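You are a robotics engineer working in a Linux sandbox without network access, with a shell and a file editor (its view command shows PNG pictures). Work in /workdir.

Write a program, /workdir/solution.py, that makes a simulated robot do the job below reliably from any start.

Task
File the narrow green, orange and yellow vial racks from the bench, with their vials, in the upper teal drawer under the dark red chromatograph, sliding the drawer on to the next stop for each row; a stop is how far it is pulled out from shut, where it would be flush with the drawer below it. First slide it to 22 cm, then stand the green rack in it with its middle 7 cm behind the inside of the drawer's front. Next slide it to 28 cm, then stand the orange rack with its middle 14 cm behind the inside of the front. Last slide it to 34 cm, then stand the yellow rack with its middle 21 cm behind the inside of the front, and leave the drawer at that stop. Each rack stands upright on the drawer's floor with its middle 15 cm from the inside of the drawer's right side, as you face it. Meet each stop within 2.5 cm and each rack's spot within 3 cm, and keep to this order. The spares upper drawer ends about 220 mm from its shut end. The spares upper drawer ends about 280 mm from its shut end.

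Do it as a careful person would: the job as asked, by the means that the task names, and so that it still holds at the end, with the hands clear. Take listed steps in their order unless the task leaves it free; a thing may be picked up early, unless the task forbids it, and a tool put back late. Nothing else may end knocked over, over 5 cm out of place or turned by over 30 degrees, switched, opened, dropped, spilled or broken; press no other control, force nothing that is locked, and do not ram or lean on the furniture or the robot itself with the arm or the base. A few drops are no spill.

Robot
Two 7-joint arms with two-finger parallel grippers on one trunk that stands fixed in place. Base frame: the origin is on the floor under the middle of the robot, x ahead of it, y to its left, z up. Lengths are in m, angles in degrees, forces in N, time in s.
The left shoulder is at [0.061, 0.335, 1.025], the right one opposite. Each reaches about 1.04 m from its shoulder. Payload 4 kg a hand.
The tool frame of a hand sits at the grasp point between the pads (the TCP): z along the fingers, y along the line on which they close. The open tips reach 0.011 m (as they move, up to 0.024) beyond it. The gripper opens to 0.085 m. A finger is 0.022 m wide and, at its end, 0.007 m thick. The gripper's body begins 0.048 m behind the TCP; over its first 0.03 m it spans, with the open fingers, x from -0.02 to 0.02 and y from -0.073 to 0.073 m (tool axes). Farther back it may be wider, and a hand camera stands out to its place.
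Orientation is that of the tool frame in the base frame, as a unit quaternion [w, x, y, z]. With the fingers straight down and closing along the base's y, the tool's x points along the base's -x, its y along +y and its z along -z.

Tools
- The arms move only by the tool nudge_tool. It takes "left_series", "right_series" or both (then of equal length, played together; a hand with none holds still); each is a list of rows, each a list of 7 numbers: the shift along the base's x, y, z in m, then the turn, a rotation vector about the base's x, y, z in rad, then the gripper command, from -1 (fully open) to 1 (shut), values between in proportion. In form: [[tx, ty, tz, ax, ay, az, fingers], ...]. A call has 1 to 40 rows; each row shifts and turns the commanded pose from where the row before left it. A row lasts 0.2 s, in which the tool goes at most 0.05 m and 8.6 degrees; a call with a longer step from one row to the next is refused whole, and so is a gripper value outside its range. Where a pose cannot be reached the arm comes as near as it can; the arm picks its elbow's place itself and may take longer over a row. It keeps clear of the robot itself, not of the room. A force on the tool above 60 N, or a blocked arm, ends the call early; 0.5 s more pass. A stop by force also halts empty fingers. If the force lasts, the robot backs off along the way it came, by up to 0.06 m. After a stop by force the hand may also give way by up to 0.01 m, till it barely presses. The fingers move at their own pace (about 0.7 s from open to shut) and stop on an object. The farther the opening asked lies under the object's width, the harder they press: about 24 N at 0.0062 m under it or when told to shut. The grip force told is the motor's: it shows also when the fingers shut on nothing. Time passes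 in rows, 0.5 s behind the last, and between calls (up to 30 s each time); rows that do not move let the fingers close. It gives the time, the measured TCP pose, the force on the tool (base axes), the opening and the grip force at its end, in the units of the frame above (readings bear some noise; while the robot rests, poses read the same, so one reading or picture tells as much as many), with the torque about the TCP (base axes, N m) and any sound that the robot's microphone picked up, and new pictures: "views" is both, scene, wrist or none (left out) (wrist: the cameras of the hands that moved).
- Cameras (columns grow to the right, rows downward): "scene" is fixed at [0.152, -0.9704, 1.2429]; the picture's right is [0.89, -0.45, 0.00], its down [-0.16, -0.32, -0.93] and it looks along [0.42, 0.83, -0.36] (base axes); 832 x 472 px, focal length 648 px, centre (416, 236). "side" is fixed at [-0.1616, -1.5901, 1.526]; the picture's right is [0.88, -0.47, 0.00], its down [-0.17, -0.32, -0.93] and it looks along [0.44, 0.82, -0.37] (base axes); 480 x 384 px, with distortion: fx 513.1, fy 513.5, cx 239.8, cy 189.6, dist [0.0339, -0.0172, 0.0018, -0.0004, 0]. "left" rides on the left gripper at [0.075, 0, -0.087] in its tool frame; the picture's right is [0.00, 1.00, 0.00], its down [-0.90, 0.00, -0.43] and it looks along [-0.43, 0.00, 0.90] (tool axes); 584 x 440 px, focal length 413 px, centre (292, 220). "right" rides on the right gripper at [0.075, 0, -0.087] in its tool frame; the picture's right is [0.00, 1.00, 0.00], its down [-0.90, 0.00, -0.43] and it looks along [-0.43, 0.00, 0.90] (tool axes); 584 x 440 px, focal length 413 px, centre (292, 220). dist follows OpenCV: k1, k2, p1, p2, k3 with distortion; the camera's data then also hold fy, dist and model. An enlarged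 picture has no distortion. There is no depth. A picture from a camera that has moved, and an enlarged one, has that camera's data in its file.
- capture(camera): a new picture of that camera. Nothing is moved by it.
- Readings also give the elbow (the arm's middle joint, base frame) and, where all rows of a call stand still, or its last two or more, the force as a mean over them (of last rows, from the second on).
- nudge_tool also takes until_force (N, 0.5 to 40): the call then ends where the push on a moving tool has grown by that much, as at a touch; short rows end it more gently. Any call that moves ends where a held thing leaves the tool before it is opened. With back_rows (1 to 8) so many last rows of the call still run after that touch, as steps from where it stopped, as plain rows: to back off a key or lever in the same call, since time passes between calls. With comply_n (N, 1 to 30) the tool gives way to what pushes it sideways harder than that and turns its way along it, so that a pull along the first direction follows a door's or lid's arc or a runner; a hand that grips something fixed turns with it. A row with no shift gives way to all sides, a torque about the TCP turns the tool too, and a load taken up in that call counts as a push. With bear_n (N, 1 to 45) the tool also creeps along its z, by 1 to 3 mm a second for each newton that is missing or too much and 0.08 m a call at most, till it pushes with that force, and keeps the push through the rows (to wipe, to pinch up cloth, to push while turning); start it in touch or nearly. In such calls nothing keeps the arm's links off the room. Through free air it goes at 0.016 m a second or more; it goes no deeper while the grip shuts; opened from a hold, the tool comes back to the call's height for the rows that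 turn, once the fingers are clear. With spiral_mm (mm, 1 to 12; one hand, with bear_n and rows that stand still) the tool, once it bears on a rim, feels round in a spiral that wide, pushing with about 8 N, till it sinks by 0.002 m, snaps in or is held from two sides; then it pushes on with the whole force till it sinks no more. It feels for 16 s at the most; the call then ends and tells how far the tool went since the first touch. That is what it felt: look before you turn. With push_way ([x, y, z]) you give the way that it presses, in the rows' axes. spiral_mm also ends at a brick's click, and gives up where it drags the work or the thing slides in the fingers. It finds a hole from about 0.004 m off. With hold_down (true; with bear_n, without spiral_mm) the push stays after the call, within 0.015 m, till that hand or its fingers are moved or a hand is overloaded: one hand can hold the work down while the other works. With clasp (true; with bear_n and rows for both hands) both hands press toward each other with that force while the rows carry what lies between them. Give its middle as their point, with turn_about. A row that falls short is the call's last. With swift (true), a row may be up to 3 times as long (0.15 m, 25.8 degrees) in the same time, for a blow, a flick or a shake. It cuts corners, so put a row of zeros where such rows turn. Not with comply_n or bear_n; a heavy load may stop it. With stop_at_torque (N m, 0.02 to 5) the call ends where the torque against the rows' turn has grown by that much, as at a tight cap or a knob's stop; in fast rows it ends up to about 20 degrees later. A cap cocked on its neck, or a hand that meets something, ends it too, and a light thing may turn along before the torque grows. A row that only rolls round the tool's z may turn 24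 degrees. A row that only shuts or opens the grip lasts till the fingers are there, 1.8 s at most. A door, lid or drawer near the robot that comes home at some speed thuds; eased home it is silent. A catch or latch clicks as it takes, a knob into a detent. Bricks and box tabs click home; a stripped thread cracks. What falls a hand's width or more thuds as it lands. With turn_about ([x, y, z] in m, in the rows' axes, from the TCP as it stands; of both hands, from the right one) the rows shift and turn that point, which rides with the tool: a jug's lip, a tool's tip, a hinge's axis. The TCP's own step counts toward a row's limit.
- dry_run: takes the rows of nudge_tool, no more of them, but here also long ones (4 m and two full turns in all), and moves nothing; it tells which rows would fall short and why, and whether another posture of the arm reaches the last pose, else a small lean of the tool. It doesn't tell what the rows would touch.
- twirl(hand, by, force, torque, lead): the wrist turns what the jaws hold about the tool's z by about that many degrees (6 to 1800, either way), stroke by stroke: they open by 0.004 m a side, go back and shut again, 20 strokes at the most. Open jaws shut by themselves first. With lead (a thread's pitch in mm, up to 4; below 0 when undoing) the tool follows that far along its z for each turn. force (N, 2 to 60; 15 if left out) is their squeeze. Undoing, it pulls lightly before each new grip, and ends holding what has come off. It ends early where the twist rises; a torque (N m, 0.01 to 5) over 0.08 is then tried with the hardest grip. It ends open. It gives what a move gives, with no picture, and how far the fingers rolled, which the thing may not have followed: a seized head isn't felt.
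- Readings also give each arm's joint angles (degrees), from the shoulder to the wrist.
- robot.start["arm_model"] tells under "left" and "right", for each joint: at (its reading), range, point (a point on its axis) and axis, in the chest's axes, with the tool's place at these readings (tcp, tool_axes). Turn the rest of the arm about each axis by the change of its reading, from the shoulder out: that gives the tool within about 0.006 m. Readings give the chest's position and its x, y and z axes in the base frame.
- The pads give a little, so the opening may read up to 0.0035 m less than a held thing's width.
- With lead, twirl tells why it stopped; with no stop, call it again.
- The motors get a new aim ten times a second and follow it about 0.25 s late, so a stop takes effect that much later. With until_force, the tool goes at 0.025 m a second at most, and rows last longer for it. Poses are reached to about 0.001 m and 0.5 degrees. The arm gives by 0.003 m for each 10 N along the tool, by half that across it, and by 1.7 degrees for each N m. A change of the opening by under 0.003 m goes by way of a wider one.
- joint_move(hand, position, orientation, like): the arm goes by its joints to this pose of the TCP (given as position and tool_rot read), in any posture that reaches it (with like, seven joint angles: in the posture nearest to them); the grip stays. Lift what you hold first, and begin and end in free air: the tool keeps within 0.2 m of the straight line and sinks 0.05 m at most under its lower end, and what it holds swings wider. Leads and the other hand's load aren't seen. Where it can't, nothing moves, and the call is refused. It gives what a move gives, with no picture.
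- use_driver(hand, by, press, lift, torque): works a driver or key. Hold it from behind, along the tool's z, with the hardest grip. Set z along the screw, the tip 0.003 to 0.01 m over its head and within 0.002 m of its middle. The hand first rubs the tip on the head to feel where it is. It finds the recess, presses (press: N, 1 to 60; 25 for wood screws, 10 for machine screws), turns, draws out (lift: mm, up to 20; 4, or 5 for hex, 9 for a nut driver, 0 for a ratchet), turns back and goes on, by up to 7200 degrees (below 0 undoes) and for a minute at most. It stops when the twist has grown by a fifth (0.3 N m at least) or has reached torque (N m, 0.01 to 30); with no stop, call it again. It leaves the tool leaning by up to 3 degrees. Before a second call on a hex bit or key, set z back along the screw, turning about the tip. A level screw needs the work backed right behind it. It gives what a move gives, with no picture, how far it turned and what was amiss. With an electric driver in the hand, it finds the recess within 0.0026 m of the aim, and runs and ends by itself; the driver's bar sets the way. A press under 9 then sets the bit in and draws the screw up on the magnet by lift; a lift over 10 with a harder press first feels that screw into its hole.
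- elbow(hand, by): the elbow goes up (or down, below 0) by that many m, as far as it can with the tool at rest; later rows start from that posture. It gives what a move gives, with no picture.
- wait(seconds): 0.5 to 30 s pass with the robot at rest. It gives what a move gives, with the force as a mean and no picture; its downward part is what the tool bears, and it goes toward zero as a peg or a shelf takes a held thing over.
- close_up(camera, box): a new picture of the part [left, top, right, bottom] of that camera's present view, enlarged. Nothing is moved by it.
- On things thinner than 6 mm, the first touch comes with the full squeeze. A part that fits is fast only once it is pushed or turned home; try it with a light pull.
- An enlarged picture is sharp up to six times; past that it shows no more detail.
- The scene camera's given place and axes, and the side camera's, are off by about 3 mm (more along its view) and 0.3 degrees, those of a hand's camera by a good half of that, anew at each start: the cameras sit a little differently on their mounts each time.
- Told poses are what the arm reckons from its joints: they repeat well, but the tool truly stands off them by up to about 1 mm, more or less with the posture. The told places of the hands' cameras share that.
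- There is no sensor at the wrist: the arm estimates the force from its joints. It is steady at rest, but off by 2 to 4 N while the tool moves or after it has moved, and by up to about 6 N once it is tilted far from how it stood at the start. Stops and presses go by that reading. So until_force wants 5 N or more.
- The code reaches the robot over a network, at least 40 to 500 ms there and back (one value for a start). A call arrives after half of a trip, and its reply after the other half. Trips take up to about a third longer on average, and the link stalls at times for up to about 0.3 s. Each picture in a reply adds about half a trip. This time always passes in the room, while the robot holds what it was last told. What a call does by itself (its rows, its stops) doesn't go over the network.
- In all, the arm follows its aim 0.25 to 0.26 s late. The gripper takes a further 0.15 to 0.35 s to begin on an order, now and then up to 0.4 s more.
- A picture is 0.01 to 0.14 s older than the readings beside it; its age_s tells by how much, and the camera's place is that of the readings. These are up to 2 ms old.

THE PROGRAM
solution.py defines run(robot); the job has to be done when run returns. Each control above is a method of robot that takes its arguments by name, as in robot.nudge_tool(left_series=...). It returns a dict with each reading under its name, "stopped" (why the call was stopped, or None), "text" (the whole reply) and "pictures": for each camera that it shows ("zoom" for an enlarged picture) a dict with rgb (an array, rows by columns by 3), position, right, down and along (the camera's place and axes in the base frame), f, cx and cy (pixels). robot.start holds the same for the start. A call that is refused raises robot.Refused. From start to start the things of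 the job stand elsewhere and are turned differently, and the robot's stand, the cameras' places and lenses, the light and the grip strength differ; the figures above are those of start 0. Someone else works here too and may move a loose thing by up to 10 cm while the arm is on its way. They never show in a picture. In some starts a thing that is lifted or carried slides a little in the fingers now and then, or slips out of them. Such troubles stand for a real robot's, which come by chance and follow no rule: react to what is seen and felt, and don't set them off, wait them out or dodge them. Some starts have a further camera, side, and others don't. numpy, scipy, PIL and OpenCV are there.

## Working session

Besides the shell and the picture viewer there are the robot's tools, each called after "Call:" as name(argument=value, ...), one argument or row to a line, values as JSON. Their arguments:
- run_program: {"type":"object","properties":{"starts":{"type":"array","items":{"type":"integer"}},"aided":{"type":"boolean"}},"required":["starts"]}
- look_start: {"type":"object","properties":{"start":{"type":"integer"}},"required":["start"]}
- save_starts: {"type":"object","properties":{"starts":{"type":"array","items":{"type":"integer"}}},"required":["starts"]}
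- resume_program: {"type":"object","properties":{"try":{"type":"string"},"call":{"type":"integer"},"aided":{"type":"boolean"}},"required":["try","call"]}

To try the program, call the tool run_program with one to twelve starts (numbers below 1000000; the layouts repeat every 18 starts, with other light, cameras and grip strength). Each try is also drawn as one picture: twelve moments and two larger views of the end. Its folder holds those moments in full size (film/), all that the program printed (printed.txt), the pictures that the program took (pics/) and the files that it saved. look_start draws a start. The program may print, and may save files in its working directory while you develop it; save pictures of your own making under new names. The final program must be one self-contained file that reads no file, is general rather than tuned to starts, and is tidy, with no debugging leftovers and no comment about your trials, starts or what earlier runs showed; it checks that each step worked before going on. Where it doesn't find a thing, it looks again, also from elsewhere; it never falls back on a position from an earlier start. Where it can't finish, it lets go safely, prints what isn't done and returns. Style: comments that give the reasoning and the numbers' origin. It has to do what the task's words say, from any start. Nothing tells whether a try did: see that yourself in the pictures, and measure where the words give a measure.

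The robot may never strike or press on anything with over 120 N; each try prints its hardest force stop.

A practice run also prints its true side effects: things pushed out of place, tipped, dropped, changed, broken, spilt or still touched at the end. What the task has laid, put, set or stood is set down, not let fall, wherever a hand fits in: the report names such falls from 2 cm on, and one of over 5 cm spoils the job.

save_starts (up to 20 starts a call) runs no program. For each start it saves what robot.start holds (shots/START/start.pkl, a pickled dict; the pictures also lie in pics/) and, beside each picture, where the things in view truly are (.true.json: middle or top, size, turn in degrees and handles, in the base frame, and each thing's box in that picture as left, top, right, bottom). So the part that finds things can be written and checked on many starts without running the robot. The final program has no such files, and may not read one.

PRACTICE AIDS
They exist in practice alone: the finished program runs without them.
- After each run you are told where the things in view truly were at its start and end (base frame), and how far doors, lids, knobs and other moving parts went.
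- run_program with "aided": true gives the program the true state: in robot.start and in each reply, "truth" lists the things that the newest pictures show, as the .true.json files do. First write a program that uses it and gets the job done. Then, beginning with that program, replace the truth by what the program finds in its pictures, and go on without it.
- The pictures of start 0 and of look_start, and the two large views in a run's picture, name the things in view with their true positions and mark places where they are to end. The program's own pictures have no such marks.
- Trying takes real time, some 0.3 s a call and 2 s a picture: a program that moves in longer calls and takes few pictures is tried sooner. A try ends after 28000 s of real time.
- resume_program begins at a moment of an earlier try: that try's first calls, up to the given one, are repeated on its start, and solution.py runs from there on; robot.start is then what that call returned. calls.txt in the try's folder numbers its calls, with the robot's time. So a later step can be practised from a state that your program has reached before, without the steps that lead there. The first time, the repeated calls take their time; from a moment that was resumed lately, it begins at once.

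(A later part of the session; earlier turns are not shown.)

View /workdir/pics/dbg.png

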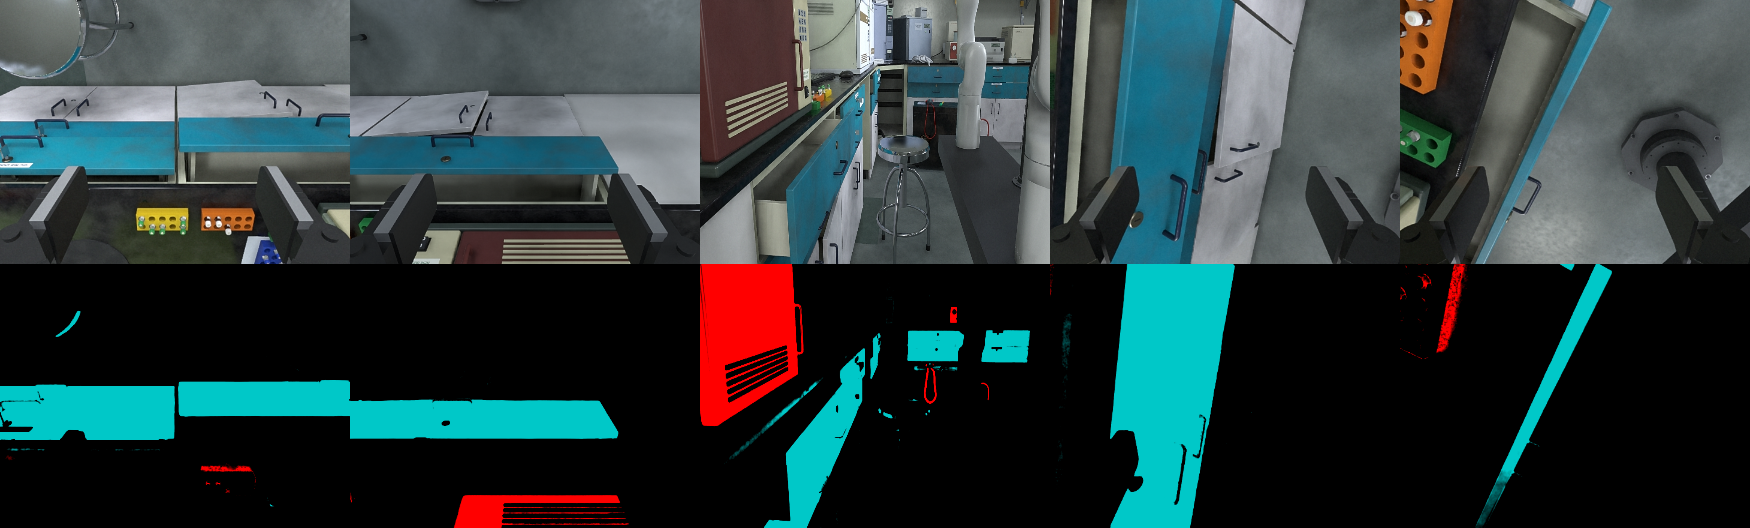

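```bash
cd /workdir && cat build.sh && cat src/a_head.py src/b_vision.py
```

```text
cd /workdir; cat src/[a-e]*.py > sol_dev.py
if [ "$1" = final ]; then cp sol_dev.py solution.py; else cat sol_dev.py src/z_dev.py > solution.py; fi
"""File three vial racks in the teal drawer, sliding the drawer on for each row.

The furniture and the racks are boxes of known size whose places are fitted to the
pictures. The same boxes serve to choose grips and ways that touch nothing else.
Lengths are in m and angles in degrees; a pose is a 4 x 4 matrix in the base frame.
"""
import heapq
from contextlib import suppress
from functools import lru_cache
from itertools import islice, product
from typing import NamedTuple

import cv2
import numpy as np
from numpy.linalg import inv, norm
from scipy.ndimage import map_coordinates
from scipy.optimize import least_squares
from scipy.spatial.transform import Rotation

# The task: each rack's colour, the drawer's stop, and its depth behind the front's inside.
ROWS = (("green", 0.22, 0.07), ("orange", 0.28, 0.14), ("yellow", 0.34, 0.21))
FROM_RIGHT_SIDE = 0.15
STOP_TOLERANCE, SPOT_TOLERANCE = 0.025, 0.03

# Sizes of the furniture, as measured with the hand cameras. The bench frame lies on the
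# floor under the middle of the shut drawer's face: x into the bench, y to the left.
BENCH_TOP = 0.875
FRONT_HALF, FRONT_THICK, FRONT_FOOT, FRONT_TOP = 0.383, 0.018, 0.682, 0.839
LOWER_FRONT_FOOT = 0.527
INSIDE_FRONT, INSIDE_HALF = 0.030, 0.345  # the tray behind the teal front
TRAY_FLOOR, TRAY_RIM, TRAY_WALL = 0.708, 0.797, 0.02
MACHINE_FACE, MACHINE_PLINTH, MACHINE_Y = 0.029, 0.038, (-0.092, 0.475)
DOOR_Y, DOOR_Z = (0.048, 0.46), (0.905, 1.305)

RACK_LENGTH, RACK_WIDTH, RACK_HEIGHT, VIAL_TOP = 0.110, 0.044, 0.020, 0.037
# The square blue rack stays on the bench; it is looked for only to keep clear of it.
RACK_SIZE = {colour: (RACK_LENGTH, RACK_WIDTH) for colour, _, _ in ROWS} | {"blue": (0.088, 0.088)}

# The arms, from the robot's data sheet and arm model.
SIDES = ("right", "left")
SHOULDER = {"left": np.array([0.061, 0.335, 1.025]), "right": np.array([0.061, -0.335, 1.025])}
UPPER_ARM, FOREARM, WRIST_TO_TCP = 0.421, 0.314, 0.310
OPEN, SHUT = 0.085, 0.0
UP = np.array([0.0, 0.0, 1.0])


class Setback(Exception):
    """A step did not work out; the caller may look again and retry."""


# ---------------------------------------------------------------------------- geometry

def shift(x=0.0, y=0.0, z=0.0):
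    pose = np.eye(4)
    pose[:3, 3] = x, y, z
    return pose


def turn(axis, angle):
    i, j = {"x": (1, 2), "y": (2, 0), "z": (0, 1)}[axis]
    pose = np.eye(4)
    pose[i, i] = pose[j, j] = np.cos(np.radians(angle))
    pose[j, i] = np.sin(np.radians(angle))
    pose[i, j] = -pose[j, i]
    return pose


def level(x, y, yaw, z=0.0):
    return shift(x, y, z) @ turn("z", yaw)


def heading(vector):
    return np.degrees(np.arctan2(vector[1], vector[0]))


def unit(vectors):
    return vectors / np.maximum(norm(vectors, axis=-1, keepdims=True), 1e-9)


def carry(pose, points):
    """Points given in the frame of pose, in the frame that pose is given in."""
    return np.asarray(points) @ pose[:3, :3].T + pose[:3, 3]


def step_between(a, b):
    """The shift and the rotation vector (rad) from pose a to pose b, as in a nudge's row."""
    return b[:3, 3] - a[:3, 3], Rotation.from_matrix(b[:3, :3] @ a[:3, :3].T).as_rotvec()


def apart(a, b):
    """The distance and the angle between two poses."""
    move, spin = step_between(a, b)
    return norm(move), np.degrees(norm(spin))


def between(a, b, parts):
    """The poses at these fractions of the straight way from a to b."""
    move, spin = step_between(a, b)
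    poses = np.tile(a, (len(parts), 1, 1))
    poses[:, :3, :3] = Rotation.from_rotvec(np.outer(parts, spin)).as_matrix() @ a[:3, :3]
    poses[:, :3, 3] += np.outer(parts, move)
    return poses


DOWN = turn("x", 180)  # fingers down, the hand camera on the side of +x


class Box:
    """A box given by its spans along the axes of a frame."""

    SIGNS = np.array(list(product((-1, 1), repeat=3)))

    def __init__(self, frame, x, y, z):
        spans = np.array([x, y, z], float)
        self.pose = frame @ shift(*spans.mean(axis=1))
        self.half = np.abs(spans[:, 1] - spans[:, 0]) / 2
        extent = np.abs(self.pose[:3, :3]) @ self.half
        self.low, self.high = self.pose[:3, 3] - extent, self.pose[:3, 3] + extent

    def local(self, points):
        return (points - self.pose[:3, 3]) @ self.pose[:3, :3]

    def distance(self, points):
        """From each point to the box; below zero inside it."""
        beyond = (np.abs(self.local(points)) - self.half).T.copy()
        return norm(np.maximum(beyond, 0), axis=0) + np.minimum(beyond.max(axis=0), 0)

    def skin(self, spacing):
        """Points all over the faces."""
        ticks = [np.linspace(-1, 1, int(np.ceil(2 * half / spacing)) + 1) for half in self.half]
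        grid = np.array(list(product(*ticks)))
        return carry(self.pose, grid[np.abs(grid).max(axis=1) == 1] * self.half)

    def hides(self, eye, points, rim):
        """Whether the box, grown by rim, lies between the eye and each point."""
        start = self.local(eye)
        ray = self.local(points) - start
        ray[np.abs(ray) < 1e-9] = 1e-9
        one, other = (-self.half - rim - start) / ray, (self.half + rim - start) / ray
        enter, leave = np.minimum(one, other).max(axis=1), np.maximum(one, other).min(axis=1)
        return (enter < leave) & (enter < 1) & (leave > 0)

    def outline(self, eye, spacing=0.004):
        """Points on the edges that bound the box as seen from eye, and those edges' directions.

        Both are in the box's own axes. An edge bounds it where just one of its faces shows.
        """
        eye, points, directions = self.local(eye), [], []
        for axis, one, other in product(range(3), (-1, 1), (-1, 1)):
            i, j = (axis + 1) % 3, (axis + 2) % 3
            if (one * eye[i] > self.half[i]) != (other * eye[j] > self.half[j]):
                count = int(np.clip(2 * self.half[axis] / spacing, 1, 60))
                edge = np.zeros((count, 3))
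                edge[:, axis] = (2 * np.arange(count) + 1) / count - 1
                edge[:, i], edge[:, j] = one, other
                points.append(edge * self.half)
                directions.append(np.tile(np.eye(3)[axis], (count, 1)))
        return np.vstack(points), np.vstack(directions)


def least_distance(points, radii, boxes, enough=0.05):
    """The least distance from these balls to the boxes, up to enough."""
    low, high = (points.T - radii).min(axis=1) - enough, (points.T + radii).max(axis=1) + enough
    return min([enough] + [(box.distance(points) - radii).min() for box in boxes
                           if ((box.low < high) & (box.high > low)).all()])


def rack_body(pose, colour):
    length, width = np.array(RACK_SIZE[colour]) / 2
    return Box(pose, (-length, length), (-width, width), (0, RACK_HEIGHT))


def rack_boxes(pose, colour):
    """A rack and the room of its vials, which begins 5 mm inside its rim."""
    length, width = np.array(RACK_SIZE[colour]) / 2 - 0.005
    return [rack_body(pose, colour), Box(pose, (-length, length), (-width, width), (0, VIAL_TOP))]


def in_drawer(rack):
    return rack[2, 3] < TRAY_RIM


def surfaces(bench, stop):
    """What racks stand on: the bench's top and the drawer's floor."""
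    return [Box(bench, (0, 0.8), (-2, 2), (0.8, BENCH_TOP)),
            Box(bench, (-stop, 0.1), (-INSIDE_HALF, INSIDE_HALF), (FRONT_FOOT, TRAY_FLOOR))]


def walls(bench, stop):
    """The rest of the furniture that a hand comes near."""
    drawer = bench @ shift(-stop)
    tray = (FRONT_FOOT, TRAY_RIM)
    return [
        Box(drawer, (0, FRONT_THICK), (-FRONT_HALF, FRONT_HALF), (FRONT_FOOT, FRONT_TOP)),
        Box(drawer, (0, INSIDE_FRONT), (-INSIDE_HALF, INSIDE_HALF), tray),
        Box(drawer, (0, 0.5), (-INSIDE_HALF, -INSIDE_HALF - TRAY_WALL), tray),
        Box(drawer, (0, 0.5), (INSIDE_HALF, INSIDE_HALF + TRAY_WALL), tray),
        Box(bench, (-0.06, 0.1), (-2, -FRONT_HALF), (0, FRONT_TOP)),  # next drawers, with keys
        Box(bench, (MACHINE_PLINTH, 0.65), MACHINE_Y, (BENCH_TOP, 1.37)),
        Box(bench, (MACHINE_FACE, 0.1), (-0.084, MACHINE_Y[1]), (0.903, 1.37)),  # panel and door
        Box(bench, (0.018, 0.1), (-0.065, 0.03), (0.925, 1.24)),  # its switch and keys
        Box(bench, (-0.005, 0.1), (0.065, 0.09), (0.95, 1.09)),  # its door's handle
        Box(bench, (0.38, 0.8), (-2, 0), (BENCH_TOP, 1.5)),  # keyboards and screens
    ]


# ------------------------------------------------------------------------ hand and arm

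def tip_reach(gap):
    """How far the tips lie beyond the TCP: they swing on 57.5 mm links from 11 to 24 mm."""
    return np.sqrt(0.0575 ** 2 - (gap / 2 - 0.0057) ** 2) - 0.033


def finger_boxes(pose, gap):
    """Each finger's pad, the back behind it, and its knuckle."""
    tip, boxes = tip_reach(gap), []
    for sign in (-1, 1):
        face = pose @ shift(0, sign * gap / 2, tip)
        boxes += [Box(face, (-0.011, 0.011), (0, sign * 0.007), (-0.038, 0)),
                  Box(face, (-0.009, 0.009), (0, sign * 0.013), (-0.040, -0.006)),
                  Box(face, (-0.020, 0.020), (0, sign * 0.033), (-0.068, -0.040))]
    return boxes


@lru_cache(maxsize=None)
def hand_balls(gap_mm):
    """The hand as balls in the tool frame: their middles and radii."""
    tool = np.eye(4)
    body = [Box(tool, (-0.020, 0.020), (-0.068, 0.068), (-0.092, -0.050)),  # links and palm
            Box(tool, (-0.060, 0.094), (-0.020, 0.020), (-0.122, -0.084)),  # plug and camera
            Box(tool, (0.000, 0.075), (-0.048, 0.048), (-0.175, -0.140))]  # the wrist's visor
    fine = np.vstack([box.skin(0.008) for box in finger_boxes(tool, gap_mm / 1000)])
    coarse = np.vstack([box.skin(0.02) for box in body])
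    tube = np.outer(np.arange(0.1, WRIST_TO_TCP, 0.02), -UP)
    radii = np.repeat([0, 0.003, 0.048], [len(fine), len(coarse), len(tube)])
    return np.vstack([fine, coarse, tube]), radii


def arm_points(side, poses):
    """The wrist and the elbow for these tool poses; the arm holds its elbow about upright."""
    wrist = poses[..., :3, 3] - WRIST_TO_TCP * poses[..., :3, 2]
    span = norm(wrist - SHOULDER[side], axis=-1, keepdims=True)
    line = (wrist - SHOULDER[side]) / span
    along = (span ** 2 + UPPER_ARM ** 2 - FOREARM ** 2) / (2 * span)
    rise = np.sqrt(np.maximum(UPPER_ARM ** 2 - along ** 2, 0))
    return wrist, SHOULDER[side] + along * line + rise * unit(UP - line * line[..., 2:])


def strain(side, poses):
    """How near the arm is to its limits at these poses: 0 at ease, 1 at the nearest limit."""
    wrist, elbow = arm_points(side, poses)
    line = wrist - SHOULDER[side]
    span = norm(line, axis=-1)
    hinge = np.einsum("...i,...ij->...j", np.cross(line, UP), poses[..., :3, :3])
    twist = np.degrees(np.abs(np.arctan2(hinge[..., 0], hinge[..., 1])))
    bend = np.degrees(np.arccos(np.clip((unit(wrist - elbow) * poses[..., :3, 2]).sum(-1), -1, 1)))
    ahead = ((elbow - SHOULDER[side])[..., :2] * unit(line[..., :2])).sum(-1)
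    # Each measure with its value at ease and at the limit. The elbow's range lets the wrist
    # come between 0.243 and 0.735 from the shoulder; joints 6 and 7 end at 117 and 175.
    # An elbow that passes back over the shoulder winds joint 1 up toward its end.
    measures = ((span, 0.66, 0.729), (span, 0.36, 0.27), (bend, 85, 112), (twist, 70, 145),
                (norm(line[..., :2], axis=-1), 0.25, 0.12), (ahead, 0.12, 0.035),
                (wrist[..., 0], 0.2, 0.08))
    return np.max([np.maximum((now - ease) / (limit - ease), 0) for now, ease, limit in measures], 0)


def clearance(side, pose, gap, boxes):
    """The least distance from the hand and the forearm to the boxes."""
    points, radii = hand_balls(round(gap * 1000))
    # The forearm's balls grow toward the elbow, whose place the arm chooses itself.
    points = np.vstack([carry(pose, points), np.linspace(*arm_points(side, pose), 7)])
    radii = np.concatenate([radii, np.linspace(0.07, 0.1, 7)])
    return least_distance(points, radii, boxes)


RACK_SKIN = np.vstack([box.skin(0.011) for box in rack_boxes(np.eye(4), "green")])


def rack_clearance(pose, boxes):
    return least_distance(carry(pose, RACK_SKIN), 0.0, boxes)


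# ------------------------------------------------------------------------------ vision

# For each paint: its hue and how far that may stray, and the saturation and the chroma
# (of 255) at which a pixel half counts. These lie above those of the beige tray, the
# grey-green machine and the mirror images in the glossy bench.
PAINTS = {"teal": (192, 24, 0.40, 16), "red": (356, 22, 0.22, 11), "blue": (234, 18, 0.45, 30),
          "green": (136, 28, 0.28, 16), "orange": (20, 16, 0.42, 42), "yellow": (52, 14, 0.44, 42)}


class Picture:
    """A camera's picture, with the boxes (the hand's own fingers) that block its view."""

    def __init__(self, data, fingers=()):
        self.eye = np.array(data["position"], float)
        self.axes = np.array([data["right"], data["down"], data["along"]], float)
        self.focal = data["f"]
        self.centre = np.array([data["cx"], data["cy"]]) - 0.5  # to array indices
        rgb = cv2.GaussianBlur(np.float32(data["rgb"]), (0, 0), 0.7)
        self.hsv = cv2.cvtColor(rgb, cv2.COLOR_RGB2HSV)
        self.contrast = norm(np.concatenate(np.gradient(rgb, axis=(0, 1)), axis=2), axis=2)
        self.size = np.array(self.hsv.shape[1::-1])
        self.fingers = fingers
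        self.paints = {}

    def paint(self, colour):
        """For each pixel, from 0 to 1, how surely it shows this paint."""
        if colour not in self.paints:
            middle, stray, least_saturation, least_chroma = PAINTS[colour]
            hue, saturation, value = np.moveaxis(self.hsv, 2, 0)
            off_hue, chroma = np.abs((hue - middle + 180) % 360 - 180), saturation * value
            if colour in RACK_SIZE:
                # A rack's mirror image has a quarter of its chroma, so bright light asks for more.
                least_chroma = np.clip(0.28 * chroma[off_hue < stray].max(initial=0),
                                       least_chroma, 1.5 * least_chroma)
            ramps = ((stray - off_hue) / 6, (saturation - least_saturation) / 0.16,
                     (chroma / least_chroma - 1) / 0.6)
            self.paints[colour] = np.clip(np.min(ramps, axis=0) + 0.5, 0, 1)
        return self.paints[colour]

    def project(self, points):
        seen = (points - self.eye) @ self.axes.T
        return self.centre + self.focal * seen[..., :2] / np.maximum(seen[..., 2:], 1e-3)

    def frames(self, pixels, border=0):
        return ((pixels >= border) & (pixels <= self.size - 1 - border)).all(axis=-1)

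    def shows(self, points, furniture):
        """Whether each point lies in the picture with nothing known in front of it."""
        shown = self.frames(self.project(points), 4)
        # The fingers are grown by the camera's error. The furniture is shrunk a little,
        # so that it doesn't hide the foot of what stands on it.
        for boxes, rim in ((self.fingers, 0.003), (furniture, -0.001)):
            for box in boxes:
                shown &= ~box.hides(self.eye, points, rim)
        return shown

    def onto_level(self, pixels, height):
        """The points at this height that the pixels show."""
        rays = np.column_stack([(pixels - self.centre) / self.focal, np.ones(len(pixels))])
        rays = rays @ self.axes
        return self.eye + rays * (height - self.eye[2]) / np.minimum(rays[:, 2:], -1e-3)


class Part(NamedTuple):
    """A painted box of a model, and the boxes that may hide it."""
    colour: str
    box: Box
    blockers: tuple = ()


class Fit(NamedTuple):
    values: np.ndarray
    spread: np.ndarray  # each value's error if each edge point errs by a pixel
    share: float  # of the outline in view, the part that has an edge right on it


def profiles(image, pixels, normals, offsets):
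    """For each pixel, the image's values at these offsets along its normal."""
    columns, rows = (pixels[:, None] + offsets[:, None] * normals[:, None]).transpose(2, 0, 1)
    return map_coordinates(image, [rows, columns], order=1, mode="nearest")


def find_edges(picture, part, radius):
    """Look across the part's outline, up to radius pixels, for where its paint ends.

    Gives the outline's points that found an edge (box axes), the edge's pixels, the
    outward normals there, and how many points were in view.
    """
    local, directions = part.box.outline(picture.eye)
    shown = picture.shows(carry(part.box.pose, local), part.blockers)
    local, directions = local[shown], directions[shown]
    pixels, onward, inward = (picture.project(carry(part.box.pose, points)) for points in
                              (local, local + 0.001 * directions, local - 0.001 * np.sign(local)))
    normals = unit(onward - pixels)[:, ::-1] * [1, -1]
    normals *= np.sign(((pixels - inward) * normals).sum(axis=1, keepdims=True))
    offsets = np.arange(-radius - 2, radius + 2.1, 0.5)
    paint = profiles(picture.paint(part.colour), pixels, normals, offsets)
    ends = (paint[:, 4:-4] >= 0.5) & (paint[:, 5:-3] < 0.5) & (paint[:, :-8] - paint[:, 8:] > 0.4)
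    # The outermost end counts: a rack's holes make others farther in.
    offset = np.where(ends, offsets[4:-4], -np.inf).max(axis=1, initial=-np.inf)
    found = np.isfinite(offset)
    normals = normals[found]
    edge = pixels[found] + offset[found, None] * normals
    # Blur spreads a strong paint by up to 3 pixels; the true edge is the steepest change.
    offsets = np.arange(-3, 1.6, 0.5)
    edge += offsets[profiles(picture.contrast, edge, normals, offsets).argmax(axis=1), None] * normals
    return local[found], edge, normals, len(local)


def fit_outlines(pictures, model, guess, leeway, radii=(16, 10, 6, 3)):
    """Adjust the values of model(values), a list of parts, till the outlines lie on edges.

    leeway tells how far each guess may be off; it holds the values that no edge decides.
    """
    guess, leeway = np.array(guess, float), np.array(leeway, float)

    def misses(values, matches):
        parts = model(values)
        across = [((picture.project(carry(parts[i].box.pose, local)) - edge) * normals).sum(axis=1)
                  for picture, i, local, edge, normals, _ in matches]
        return np.concatenate([(values - guess) / leeway, *across])

    values = guess
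    for radius in radii:
        matches = [(picture, i, *find_edges(picture, part, radius))
                   for picture in pictures for i, part in enumerate(model(values))]
        result = least_squares(misses, values, x_scale=leeway, loss="cauchy",
                               f_scale=radius / 2, args=(matches,))
        values = result.x
    spread = np.sqrt(np.diag(inv(result.jac.T @ result.jac + np.diag(0.01 / leeway ** 2))))
    on_edge = (np.abs(result.fun[len(guess):]) < 2.5).sum()
    return Fit(values, spread, on_edge / max(sum(match[-1] for match in matches), 1))


def bench_marks(stop):
    """Points of the bench frame by paint: those that show it, and those just beside it."""
    across = np.linspace(-0.36, 0.36, 9)
    front = list(product([-stop], across, (0.70, 0.78, 0.825)))
    round_front = [*product([0.035 - stop], across, [0.85]),
                   *product([-0.02 - stop], across, [0.5]),
                   *product([-stop], (0.43, 0.5), (0.70, 0.78, 0.825))]
    heights = (0.915, 1.0, 1.08, 1.15)  # between the door's cream stripes
    door = list(product([MACHINE_FACE], np.linspace(0.07, 0.44, 5), heights))
    round_door = [*product([MACHINE_FACE], (0.02, 0.49), heights),
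                  *product([0.02], np.linspace(0.07, 0.44, 5), [0.88])]
    return {"teal": (front, round_front), "red": (door, round_door)}


def score_benches(pictures, places, yaw, stop):
    """For each place (x, y, 0) of the bench, how well the pictures bear it out, by paint."""
    scores = []
    for colour, (painted, bare) in bench_marks(stop).items():
        points = places[:, None] + carry(turn("z", yaw), painted + bare)
        score = np.zeros(len(places))
        for picture in pictures:
            pixels = picture.project(points)
            framed = picture.frames(pixels)
            column, row = np.rint(pixels[framed]).astype(int).T
            paint = np.zeros(framed.shape)
            paint[framed] = picture.paint(colour)[row, column]
            # Missing paint counts less than paint out of place: an arm may be in front of it.
            score += (paint - 0.3 * framed)[:, :len(painted)].sum(axis=1)
            score -= paint[:, len(painted):].sum(axis=1)
        scores.append(score)
    return np.array(scores)


def search_bench(pictures):
    """The teal front under the red door, to about 2 cm, as (x, y, yaw, stop); or None.

    All that lies before the robot is tried on a grid, then finer grids round the best.
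    """
    def best_of(xs, ys, yaws, stops):
        places, found = np.array(list(product(xs, ys, [0.0]))), []
        for yaw, stop in product(yaws, stops):
            # The grid holds the front's middle, which shows best whatever the stop is.
            origins = places + carry(turn("z", yaw), [stop, 0, 0])
            scores = score_benches(pictures, origins, yaw, stop)
            i = scores.sum(axis=0).argmax()
            found.append((scores[:, i].sum(), scores[:, i].min(), *places[i, :2], yaw, stop))
        return max(found)

    _, _, x, y, yaw, stop = best_of(np.arange(0.3, 1.0, 0.025), np.arange(-0.7, 0.9, 0.05),
                                    np.arange(-60, 61, 5), [0.1])
    near = np.arange(-3, 4)
    for scale in (1, 0.5, 0.25):
        stops = np.unique(np.clip(stop + 0.03 * scale * near, 0, 0.36))
        _, weaker, x, y, yaw, stop = best_of(x + 0.012 * scale * near, y + 0.025 * scale * near,
                                             yaw + 2 * scale * near, stops)
    # Both paints must speak for it, as the drawers farther along are teal too.
    if weaker < 2:
        return None
    return np.array([*carry(level(x, y, yaw), [stop, 0, 0])[:2], yaw, stop])


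def front_part(bench, stop):
    """The drawer's front. Its inner face, dull and shaded, is taken as hidden by the tray."""
    drawer = bench @ shift(-stop)
    front = Box(drawer, (0, FRONT_THICK), (-FRONT_HALF, FRONT_HALF), (FRONT_FOOT, FRONT_TOP))
    tray = Box(drawer, (FRONT_THICK, 0.5), (-1, 1), (0, FRONT_TOP - 0.003))
    return Part("teal", front, (tray,))


def drawer_parts(values):
    """The open drawer's front, and the foot of the front below, which marks where shut is."""
    bench, stop = level(*values[:3]), values[3]
    span = (-FRONT_HALF, FRONT_HALF)
    drawer = Box(bench, (-stop - 0.005, 0), span, (FRONT_FOOT, FRONT_TOP))
    below = Box(bench, (0, 0.001), span, (LOWER_FRONT_FOOT, LOWER_FRONT_FOOT + 0.1))
    return [front_part(bench, stop), Part("teal", below, (drawer,))]


def fit_rack(picture, colour, pose, blockers=(), radii=(16, 10, 6, 4), least_share=0.6):
    """The exact pose of a rack that stands upright near pose, or None if none shows there."""
    def model(values):
        # The camera may sit up to 6 mm off along its view, which scales the picture.
        error = shift(*0.006 * np.tanh(values[3]) * picture.axes[2])
        return [Part(colour, rack_body(error @ pose @ level(*values[:3]), colour), blockers)]

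    fit = fit_outlines([picture], model, (0, 0, 0, 0), (0.03, 0.03, 20, 0.1), radii)
    if fit.share < least_share or (fit.spread[:3] > (0.002, 0.002, 2)).any():
        return None
    return pose @ level(*fit.values[:3])


def rack_guesses(picture, colour, stand):
    """Rough poses of the rack-sized patches of this paint on top of the box stand."""
    mask = cv2.morphologyEx(np.uint8(picture.paint(colour) > 0.5), cv2.MORPH_CLOSE, np.ones((3, 3)))
    contours, _ = cv2.findContours(mask, cv2.RETR_EXTERNAL, cv2.CHAIN_APPROX_SIMPLE)
    height = stand.high[2]
    for hull in sorted(map(cv2.convexHull, contours), key=cv2.contourArea, reverse=True)[:5]:
        points = picture.onto_level(hull[:, 0].astype(float), height + RACK_HEIGHT / 2)
        middle, sides, yaw = cv2.minAreaRect(np.float32(points[:, :2]))
        pose = level(*middle, yaw + 90 * (sides[1] > sides[0]), height)
        # A vial's green cap is 12 mm wide; a rack shows more even where half of it is hidden.
        if (min(sides) > 0.03 and max(sides) < 0.2 and stand.distance(pose[:3, 3]) < 0.01
                and norm(picture.eye[:2] - middle) < 0.5):
            yield pose
```

```bash
cd /workdir && cat src/c_plan.py
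```

```text
# ---------------------------------------------------------------------------- planning

FINGER_MARGIN = 0.0025  # a hand camera's error plus the arm's
WAY_MARGIN = 0.012  # for quick moves, which the arm follows less exactly
TIP_HEIGHT = 0.003  # of the fingers' lowest corner over what the rack stands on
HOVER = 0.042  # lifts the fingers' tips 8 mm over the vials
# Rows go a little deeper than asked: the hand is 14 cm wide, the first row only 7 cm in.
SET_BACKS = np.arange(0.006, 0.019, 0.002)
# A rack is carried low, yet so that the fingers, should they lose it, shut above its vials
# and don't drag it off the bench.
LIFT = 0.040
OVER_VIALS = VIAL_TOP + 0.016  # at this height a rack passes over the others
FIRM, FAIR = 0.9, 2.0  # the costs up to which a grip carries well, and at a pinch


class Grip(NamedTuple):
    """A way to hold a rack across its width; the poses are the tool's in the rack's frame."""
    cost: float
    pose: np.ndarray
    held: np.ndarray  # once shut: fingers set askew turn the rack square to them
    gap: float  # to come in with
    loose: float  # to let go with


class Move(NamedTuple):
    """Taking a rack and bringing it to target."""
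    side: str
    grip: Grip
    back: np.ndarray  # the shift from the grasp to where the hand comes in from
    target: np.ndarray
    slide: bool  # along what it stands on, only to get a better hold of it there


def make_grip(flip, along, pitch, roll, skew):
    """A grip at along from the middle, leaning along (pitch) and across (roll) the rack."""
    # The pads leave 5 mm a side, and 2 mm more on coming in. Askew they need more,
    # by the length of pad that lies below the rack's top.
    loose = RACK_WIDTH + 0.010 + RACK_HEIGHT * np.tan(np.radians(abs(roll)))
    lean, askew = np.radians(abs(pitch)), np.radians(abs(skew))
    pad = 0.022 * np.cos(lean) + (RACK_HEIGHT - TIP_HEIGHT) * np.tan(lean)
    gap = min((loose + 0.004) / np.cos(askew) + pad * np.tan(askew), OPEN)
    tool = turn("x", roll) @ turn("y", pitch) @ DOWN @ shift(z=0.008 - tip_reach(RACK_WIDTH))
    corners = [(x, y * (opening / 2 + 0.007), tip_reach(opening))
               for x, y, opening in product((-0.011, 0.011), (-1, 1), (gap, RACK_WIDTH))]
    tool = shift(z=TIP_HEIGHT - carry(tool, corners)[:, 2].min()) @ tool
    middle = turn("z", flip) @ shift(along)
    cost = (along / 0.03) ** 2 + (pitch / 60) ** 2 + (roll / 12) ** 2 + (skew / 30) ** 2
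    return Grip(cost, middle @ turn("z", skew) @ tool, middle @ tool, gap, loose)


def all_grips():
    def both(*sizes):
        return sorted({sign * size for size in sizes for sign in (-1, 1)})

    pitches = both(0, 10, 20, 30, 40, 50)
    families = (([0], pitches, both(0, 4, 8), both(0, 10, 20, 28)),
                (both(0.012, 0.024, 0.034), pitches, both(0, 6), [0]),
                # Down to the last 5 mm of an end: beside a wall no more may stand free.
                (both(*np.arange(0.04, 0.063, 0.0015)), both(30, 40, 50, 60), [0], [0]))
    return [make_grip(*choice) for family in families for choice in product((0, 180), *family)]


def station(side, angle):
    """An easy pose of the hand, well above the bench, at this bearing from its shoulder."""
    return level(*SHOULDER[side][:2], angle, 1.1) @ shift(0.39) @ DOWN


def aim_camera(eyes, target, spins):
    """Tool poses that have the hand camera at eyes, with target in its free field of view."""
    along = unit(target - eyes)
    across = unit(np.cross(along, [1.0, 0, 1.0]))
    views = np.tile(np.eye(4), (len(eyes), 1, 1))
    views[:, :3] = np.stack([np.cross(across, along), across, along, eyes], axis=2)
    # The middle of what the fingers leave free lies 15 degrees off the tool's z.
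    tool = inv(shift(0.075, 0, -0.087) @ turn("y", -15))
    views = views[:, None] @ np.array([turn("z", spin) for spin in spins])
    return views, views @ tool


class Room:
    """Where things were last seen, and what the arms can do among them."""

    def __init__(self, values):
        self.bench, self.stop = level(*values[:3]), values[3]
        self.racks = {}
        self.grips = all_grips()
        self.move_drawer(self.stop)

    def move_drawer(self, stop):
        """Note a new stop; what stands in the drawer has gone along."""
        self.racks = {colour: self.shifted(pose, self.stop - stop) if in_drawer(pose) else pose
                      for colour, pose in self.racks.items()}
        self.stop = stop
        self.surfaces, self.walls = surfaces(self.bench, stop), walls(self.bench, stop)

    def on_bench(self, pose):
        """The place of a pose in the bench frame."""
        return carry(inv(self.bench), pose[:3, 3])

    def shifted(self, pose, x=0.0, y=0.0, z=0.0):
        """The pose, shifted along the bench's axes."""
        return shift(*self.bench[:3, :3] @ [x, y, z]) @ pose

    def spot(self, depth):
        """A rack's place in the drawer. It lies along the front, as rows are only 7 cm apart."""
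        return self.bench @ level(INSIDE_FRONT + depth - self.stop, FROM_RIGHT_SIDE - INSIDE_HALF,
                                  90, TRAY_FLOOR)

    def uprights(self, without=None):
        """The walls and the racks, but for the rack of this colour."""
        return self.walls + [box for colour, pose in self.racks.items() if colour != without
                             for box in rack_boxes(pose, colour)]

    def obstacles(self, without=None):
        return self.surfaces + self.uprights(without)

    def way_out(self, side, grasp, gap, colour, rack, margin=FINGER_MARGIN, ease=1.0):
        """The shift by which the open hand gets clear of a rack at this pose, or None."""
        others = self.uprights(colour)
        if clearance(side, grasp, RACK_WIDTH, others) < margin:
            return None
        near = self.surfaces + rack_boxes(rack, colour)
        for back in (HOVER * grasp[:3, 2] / grasp[2, 2], HOVER * UP):  # along the fingers, or up
            poses = np.array([shift(*part * back) @ grasp for part in (0, 0.2, 0.5, 1)])
            if strain(side, poses).max() < ease and all(
                    clearance(side, pose, gap, others) >= margin
                    and clearance(side, pose, gap, near) >= min(margin, FINGER_MARGIN)
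                    for pose in poses):
                return shift(*back)
        return None

    def holds(self, colour, rack, choices, margin=FINGER_MARGIN, ease=1.0):
        """Of each side's choices, the ways (side, grip, way out) to take a rack, the best first."""
        ranked = []
        for side in filter(choices.get, SIDES):
            loads = strain(side, rack @ np.array([grip.pose for grip in choices[side]]))
            ranked += [(choices[side][i].cost + loads[i] ** 2, side, i)
                       for i in np.flatnonzero(loads < ease)]
        others = self.uprights(colour)
        room = min(rack_clearance(rack, others) - 0.0005, FINGER_MARGIN)
        for _, side, i in sorted(ranked):
            grip = choices[side][i]
            back = self.way_out(side, rack @ grip.pose, grip.gap, colour, rack, margin, ease)
            if back is not None and rack_clearance(rack @ grip.pose @ inv(grip.held), others) >= room:
                yield side, grip, back

    def landings(self, side, grip, colour, spot):
        """The spot, with the rack either way round, where this grip gets down to it and up again."""
        boxes = self.obstacles(colour)
        for target in (spot, spot @ turn("z", 180)):
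            poses = np.array([shift(z=height) @ target @ grip.held
                              for height in np.linspace(0, BENCH_TOP + HOVER - TRAY_FLOOR, 9)])
            if strain(side, poses).max() < 1 and all(
                    clearance(side, pose, grip.loose, boxes) >= FINGER_MARGIN for pose in poses):
                yield target

    def free_spot(self, colour, depth):
        """The spot, moved back as far as the fingers need to pass the row before."""
        for extra in SET_BACKS:
            spot = self.spot(depth + extra)
            if rack_clearance(spot, self.uprights(colour)) > 0.024:
                break
        return spot

    def carrying_moves(self, colour, spot, margin, worst):
        """The ways to carry a rack straight to its spot, the best first."""
        rack = self.racks[colour]
        choices = dict.fromkeys(SIDES, [grip for grip in self.grips if grip.cost <= worst])
        for side, grip, back in self.holds(colour, rack, choices, margin):
            turns = [(apart(rack @ grip.pose, target @ grip.held)[1], target)
                     for target in self.landings(side, grip, colour, spot)]
            for angle, target in sorted(turns, key=lambda entry: entry[0]):
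                if angle < 160:  # a half turn might go either way round
                    yield Move(side, grip, back, target, False)

    def sliding_moves(self, colour, spot, margin, worst):
        """The ways to slide a rack to where a square grip can carry it, the shortest first."""
        rack, others = self.racks[colour], self.uprights(colour)
        choices = dict.fromkeys(SIDES, self.grips)
        holds = list(islice(self.holds(colour, rack, choices, margin), 30))
        square = {side: [grip for grip in self.grips
                         if grip.cost <= worst and np.allclose(grip.pose, grip.held)
                         and list(self.landings(side, grip, colour, spot))] for side in SIDES}
        room = min(rack_clearance(rack, others) - 0.0005, FINGER_MARGIN)

        def handy(target):
            # With its middle 45 mm in, 10 mm of a rack at most hang over the bench's edge.
            return ((in_drawer(target) or self.on_bench(target)[0] > 0.045)
                    and rack_clearance(target, others) > 0.005
                    and any(self.holds(colour, target, square, margin + 0.004, ease=0.9)))

        steps = 0.015 * np.arange(-7, 8)
        changes = sorted(product(steps, steps, range(-75, 76, 15)) if holds else (),
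                         key=lambda change: norm(np.multiply(change, (1, 1, 0.001))))
        targets = (self.shifted(rack, x, y) @ turn("z", yaw) for x, y, yaw in changes)
        for target in islice(filter(handy, targets), 150):
            for side, grip, back in holds:
                way = between(rack @ grip.pose, target @ grip.held, np.linspace(0.1, 1, 10))
                if (strain(side, way).max() < 1
                        and self.way_out(side, way[-1], grip.loose, colour, target) is not None
                        and all(clearance(side, pose, RACK_WIDTH, others) >= margin
                                and rack_clearance(pose @ inv(grip.held), others) >= room
                                for pose in way)):
                    yield Move(side, grip, back, target, True)
                    break

    def drawer_holds(self, stop, gap):
        """Ways (side, pose) to pinch the front's top edge and slide it to stop, the best first.

        The edge, not the handle: pulled out, the handle lies too near the trunk for a hand.
        """
        ranked = []
        # The lock in the front's middle is left free. The tips go 20 mm below the top.
        for side, y, yaw, pitch, roll in product(SIDES, np.arange(-0.3, 0.31, 0.04), (90, -90),
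                                                 (0, -15, 15, -30, 30), (3, 8)):
            if abs(y) > 0.04:
                pinch = (self.bench @ shift(FRONT_THICK / 2 - self.stop, y, FRONT_TOP - 0.01)
                         @ turn("y", -roll) @ turn("z", yaw) @ turn("y", pitch) @ DOWN
                         @ shift(z=0.01 - tip_reach(FRONT_THICK)))
                poses = np.array([self.shifted(pinch, x, 0, z)
                                  for x, z in product((0, self.stop - stop), (0, 0.06))])
                load = strain(side, poses).max()
                if load < 1:
                    ranked.append((load ** 2 + y ** 2 + (pitch / 90) ** 2, side, poses))
        fixed = self.uprights()[2:] + self.surfaces  # all but the front itself
        for _, side, poses in sorted(ranked, key=lambda entry: entry[0]):
            if all(clearance(side, pose, gap, fixed) > FINGER_MARGIN for pose in poses):
                yield side, poses[0]

    def viewpoints(self, points, eye, favoured):
        """Ways (side, pose) to see all these points from near eye (bench frame), the best first."""
        points = carry(self.bench, points)
        offsets = 0.06 * np.array(list(product(range(-4, 5), repeat=3)))
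        eyes = carry(self.bench, eye + offsets)
        views, poses = aim_camera(eyes, points.mean(axis=0), range(0, 360, 20))
        seen = (points - eyes[:, None])[:, None] @ views[..., :3, :3]
        # The field that the fingers leave free spans 35 by 66 degrees.
        framed = (np.abs(seen[..., :2]) < seen[..., 2:] * [0.31, 0.65]).all(axis=(2, 3))
        ranked = []
        for side in SIDES:
            loads = strain(side, poses)
            costs = loads ** 2 + (norm(offsets, axis=1)[:, None] / 0.15) ** 2 + (side != favoured)
            ranked += [(costs[i, j], side, i, j) for i, j in np.argwhere(framed & (loads < 0.9))]
        furniture = self.surfaces + self.walls
        for _, side, i, j in sorted(ranked):
            if (clearance(side, poses[i, j], OPEN, self.obstacles()) > 0.04
                    and not any(box.hides(eyes[i], points, -0.003).any() for box in furniture)):
                yield side, poses[i, j]

    def rests(self, side):
        """Poses beside the trunk where an idle hand is out of the way, the best first."""
        outward = np.sign(SHOULDER[side][1])
        for angle in (45, 25, 60, 5):
            pose = station(side, outward * angle)
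            if clearance(side, pose, OPEN, self.obstacles()) > 0.04:
                yield side, pose

    def route(self, side, start, goal, gap, colour=None, held=None):
        """The poses of a free way from start to goal, or None; held: the grip on a carried rack."""
        boxes = self.obstacles(colour)

        def room(pose):
            hand = clearance(side, pose, gap, boxes)
            return hand if held is None else min(hand, rack_clearance(pose @ inv(held), boxes))

        # Near its ends the way may be as tight as those are themselves.
        ends = [(end[:3, 3], room(end) - 0.001) for end in (start, goal)]
        most = max(1.0, strain(side, start) + 0.03)

        def free(a, b):
            distance, angle = apart(a, b)
            poses = between(a, b, np.linspace(1, 0, int(distance / 0.012 + angle / 5) + 2))
            return strain(side, poses).max() <= most and all(
                room(pose) >= min([WAY_MARGIN] + [tight for place, tight in ends
                                                  if norm(pose[:3, 3] - place) < 0.07])
                for pose in poses)

        nodes = [start, goal, *self.waypoints(side, start, goal, upright=held is not None)]
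        queue, reached = [(0.0, 0.0, [0])], set()
        while queue:  # A*, which checks a leg only when it is the most promising one
            _, length, way = heapq.heappop(queue)
            if way[-1] in reached or len(way) > 1 and not free(nodes[way[-2]], nodes[way[-1]]):
                continue
            if way[-1] == 1:
                return [nodes[i] for i in way[1:]]
            reached.add(way[-1])
            for i in set(range(len(nodes))) - reached:
                longer = length + 0.03 + np.dot(apart(nodes[way[-1]], nodes[i]), (1, 0.001))
                heapq.heappush(queue, (longer + apart(nodes[i], goal)[0], longer, way + [i]))
        return None

    def waypoints(self, side, start, goal, upright):
        """Poses to go by: above and before both ends, turned like either end or plainly down."""
        places = []
        for end in (start, goal):
            x, _, z = self.on_bench(end)
            changes = ((0, 0), (0, 0.015), (0, 0.035), (0, max(0.95 - z, 0.08)),
                       (min(-0.14 - x, -0.03), 0), (min(-0.17 - x, 0), 1.03 - z))
            places += [self.shifted(end, dx, 0, dz)[:3, 3] for dx, dz in changes]
        for place in places:
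            poses = [shift(*(place - end[:3, 3])) @ end for end in (start, goal)]
            if not upright:
                poses.append(shift(*place) @ turn("z", heading(place - SHOULDER[side])) @ DOWN)
            yield from (pose for pose in poses if strain(side, pose) < 1)
        if not upright:
            yield from (station(side, angle) for angle in range(-75, 76, 25))
```

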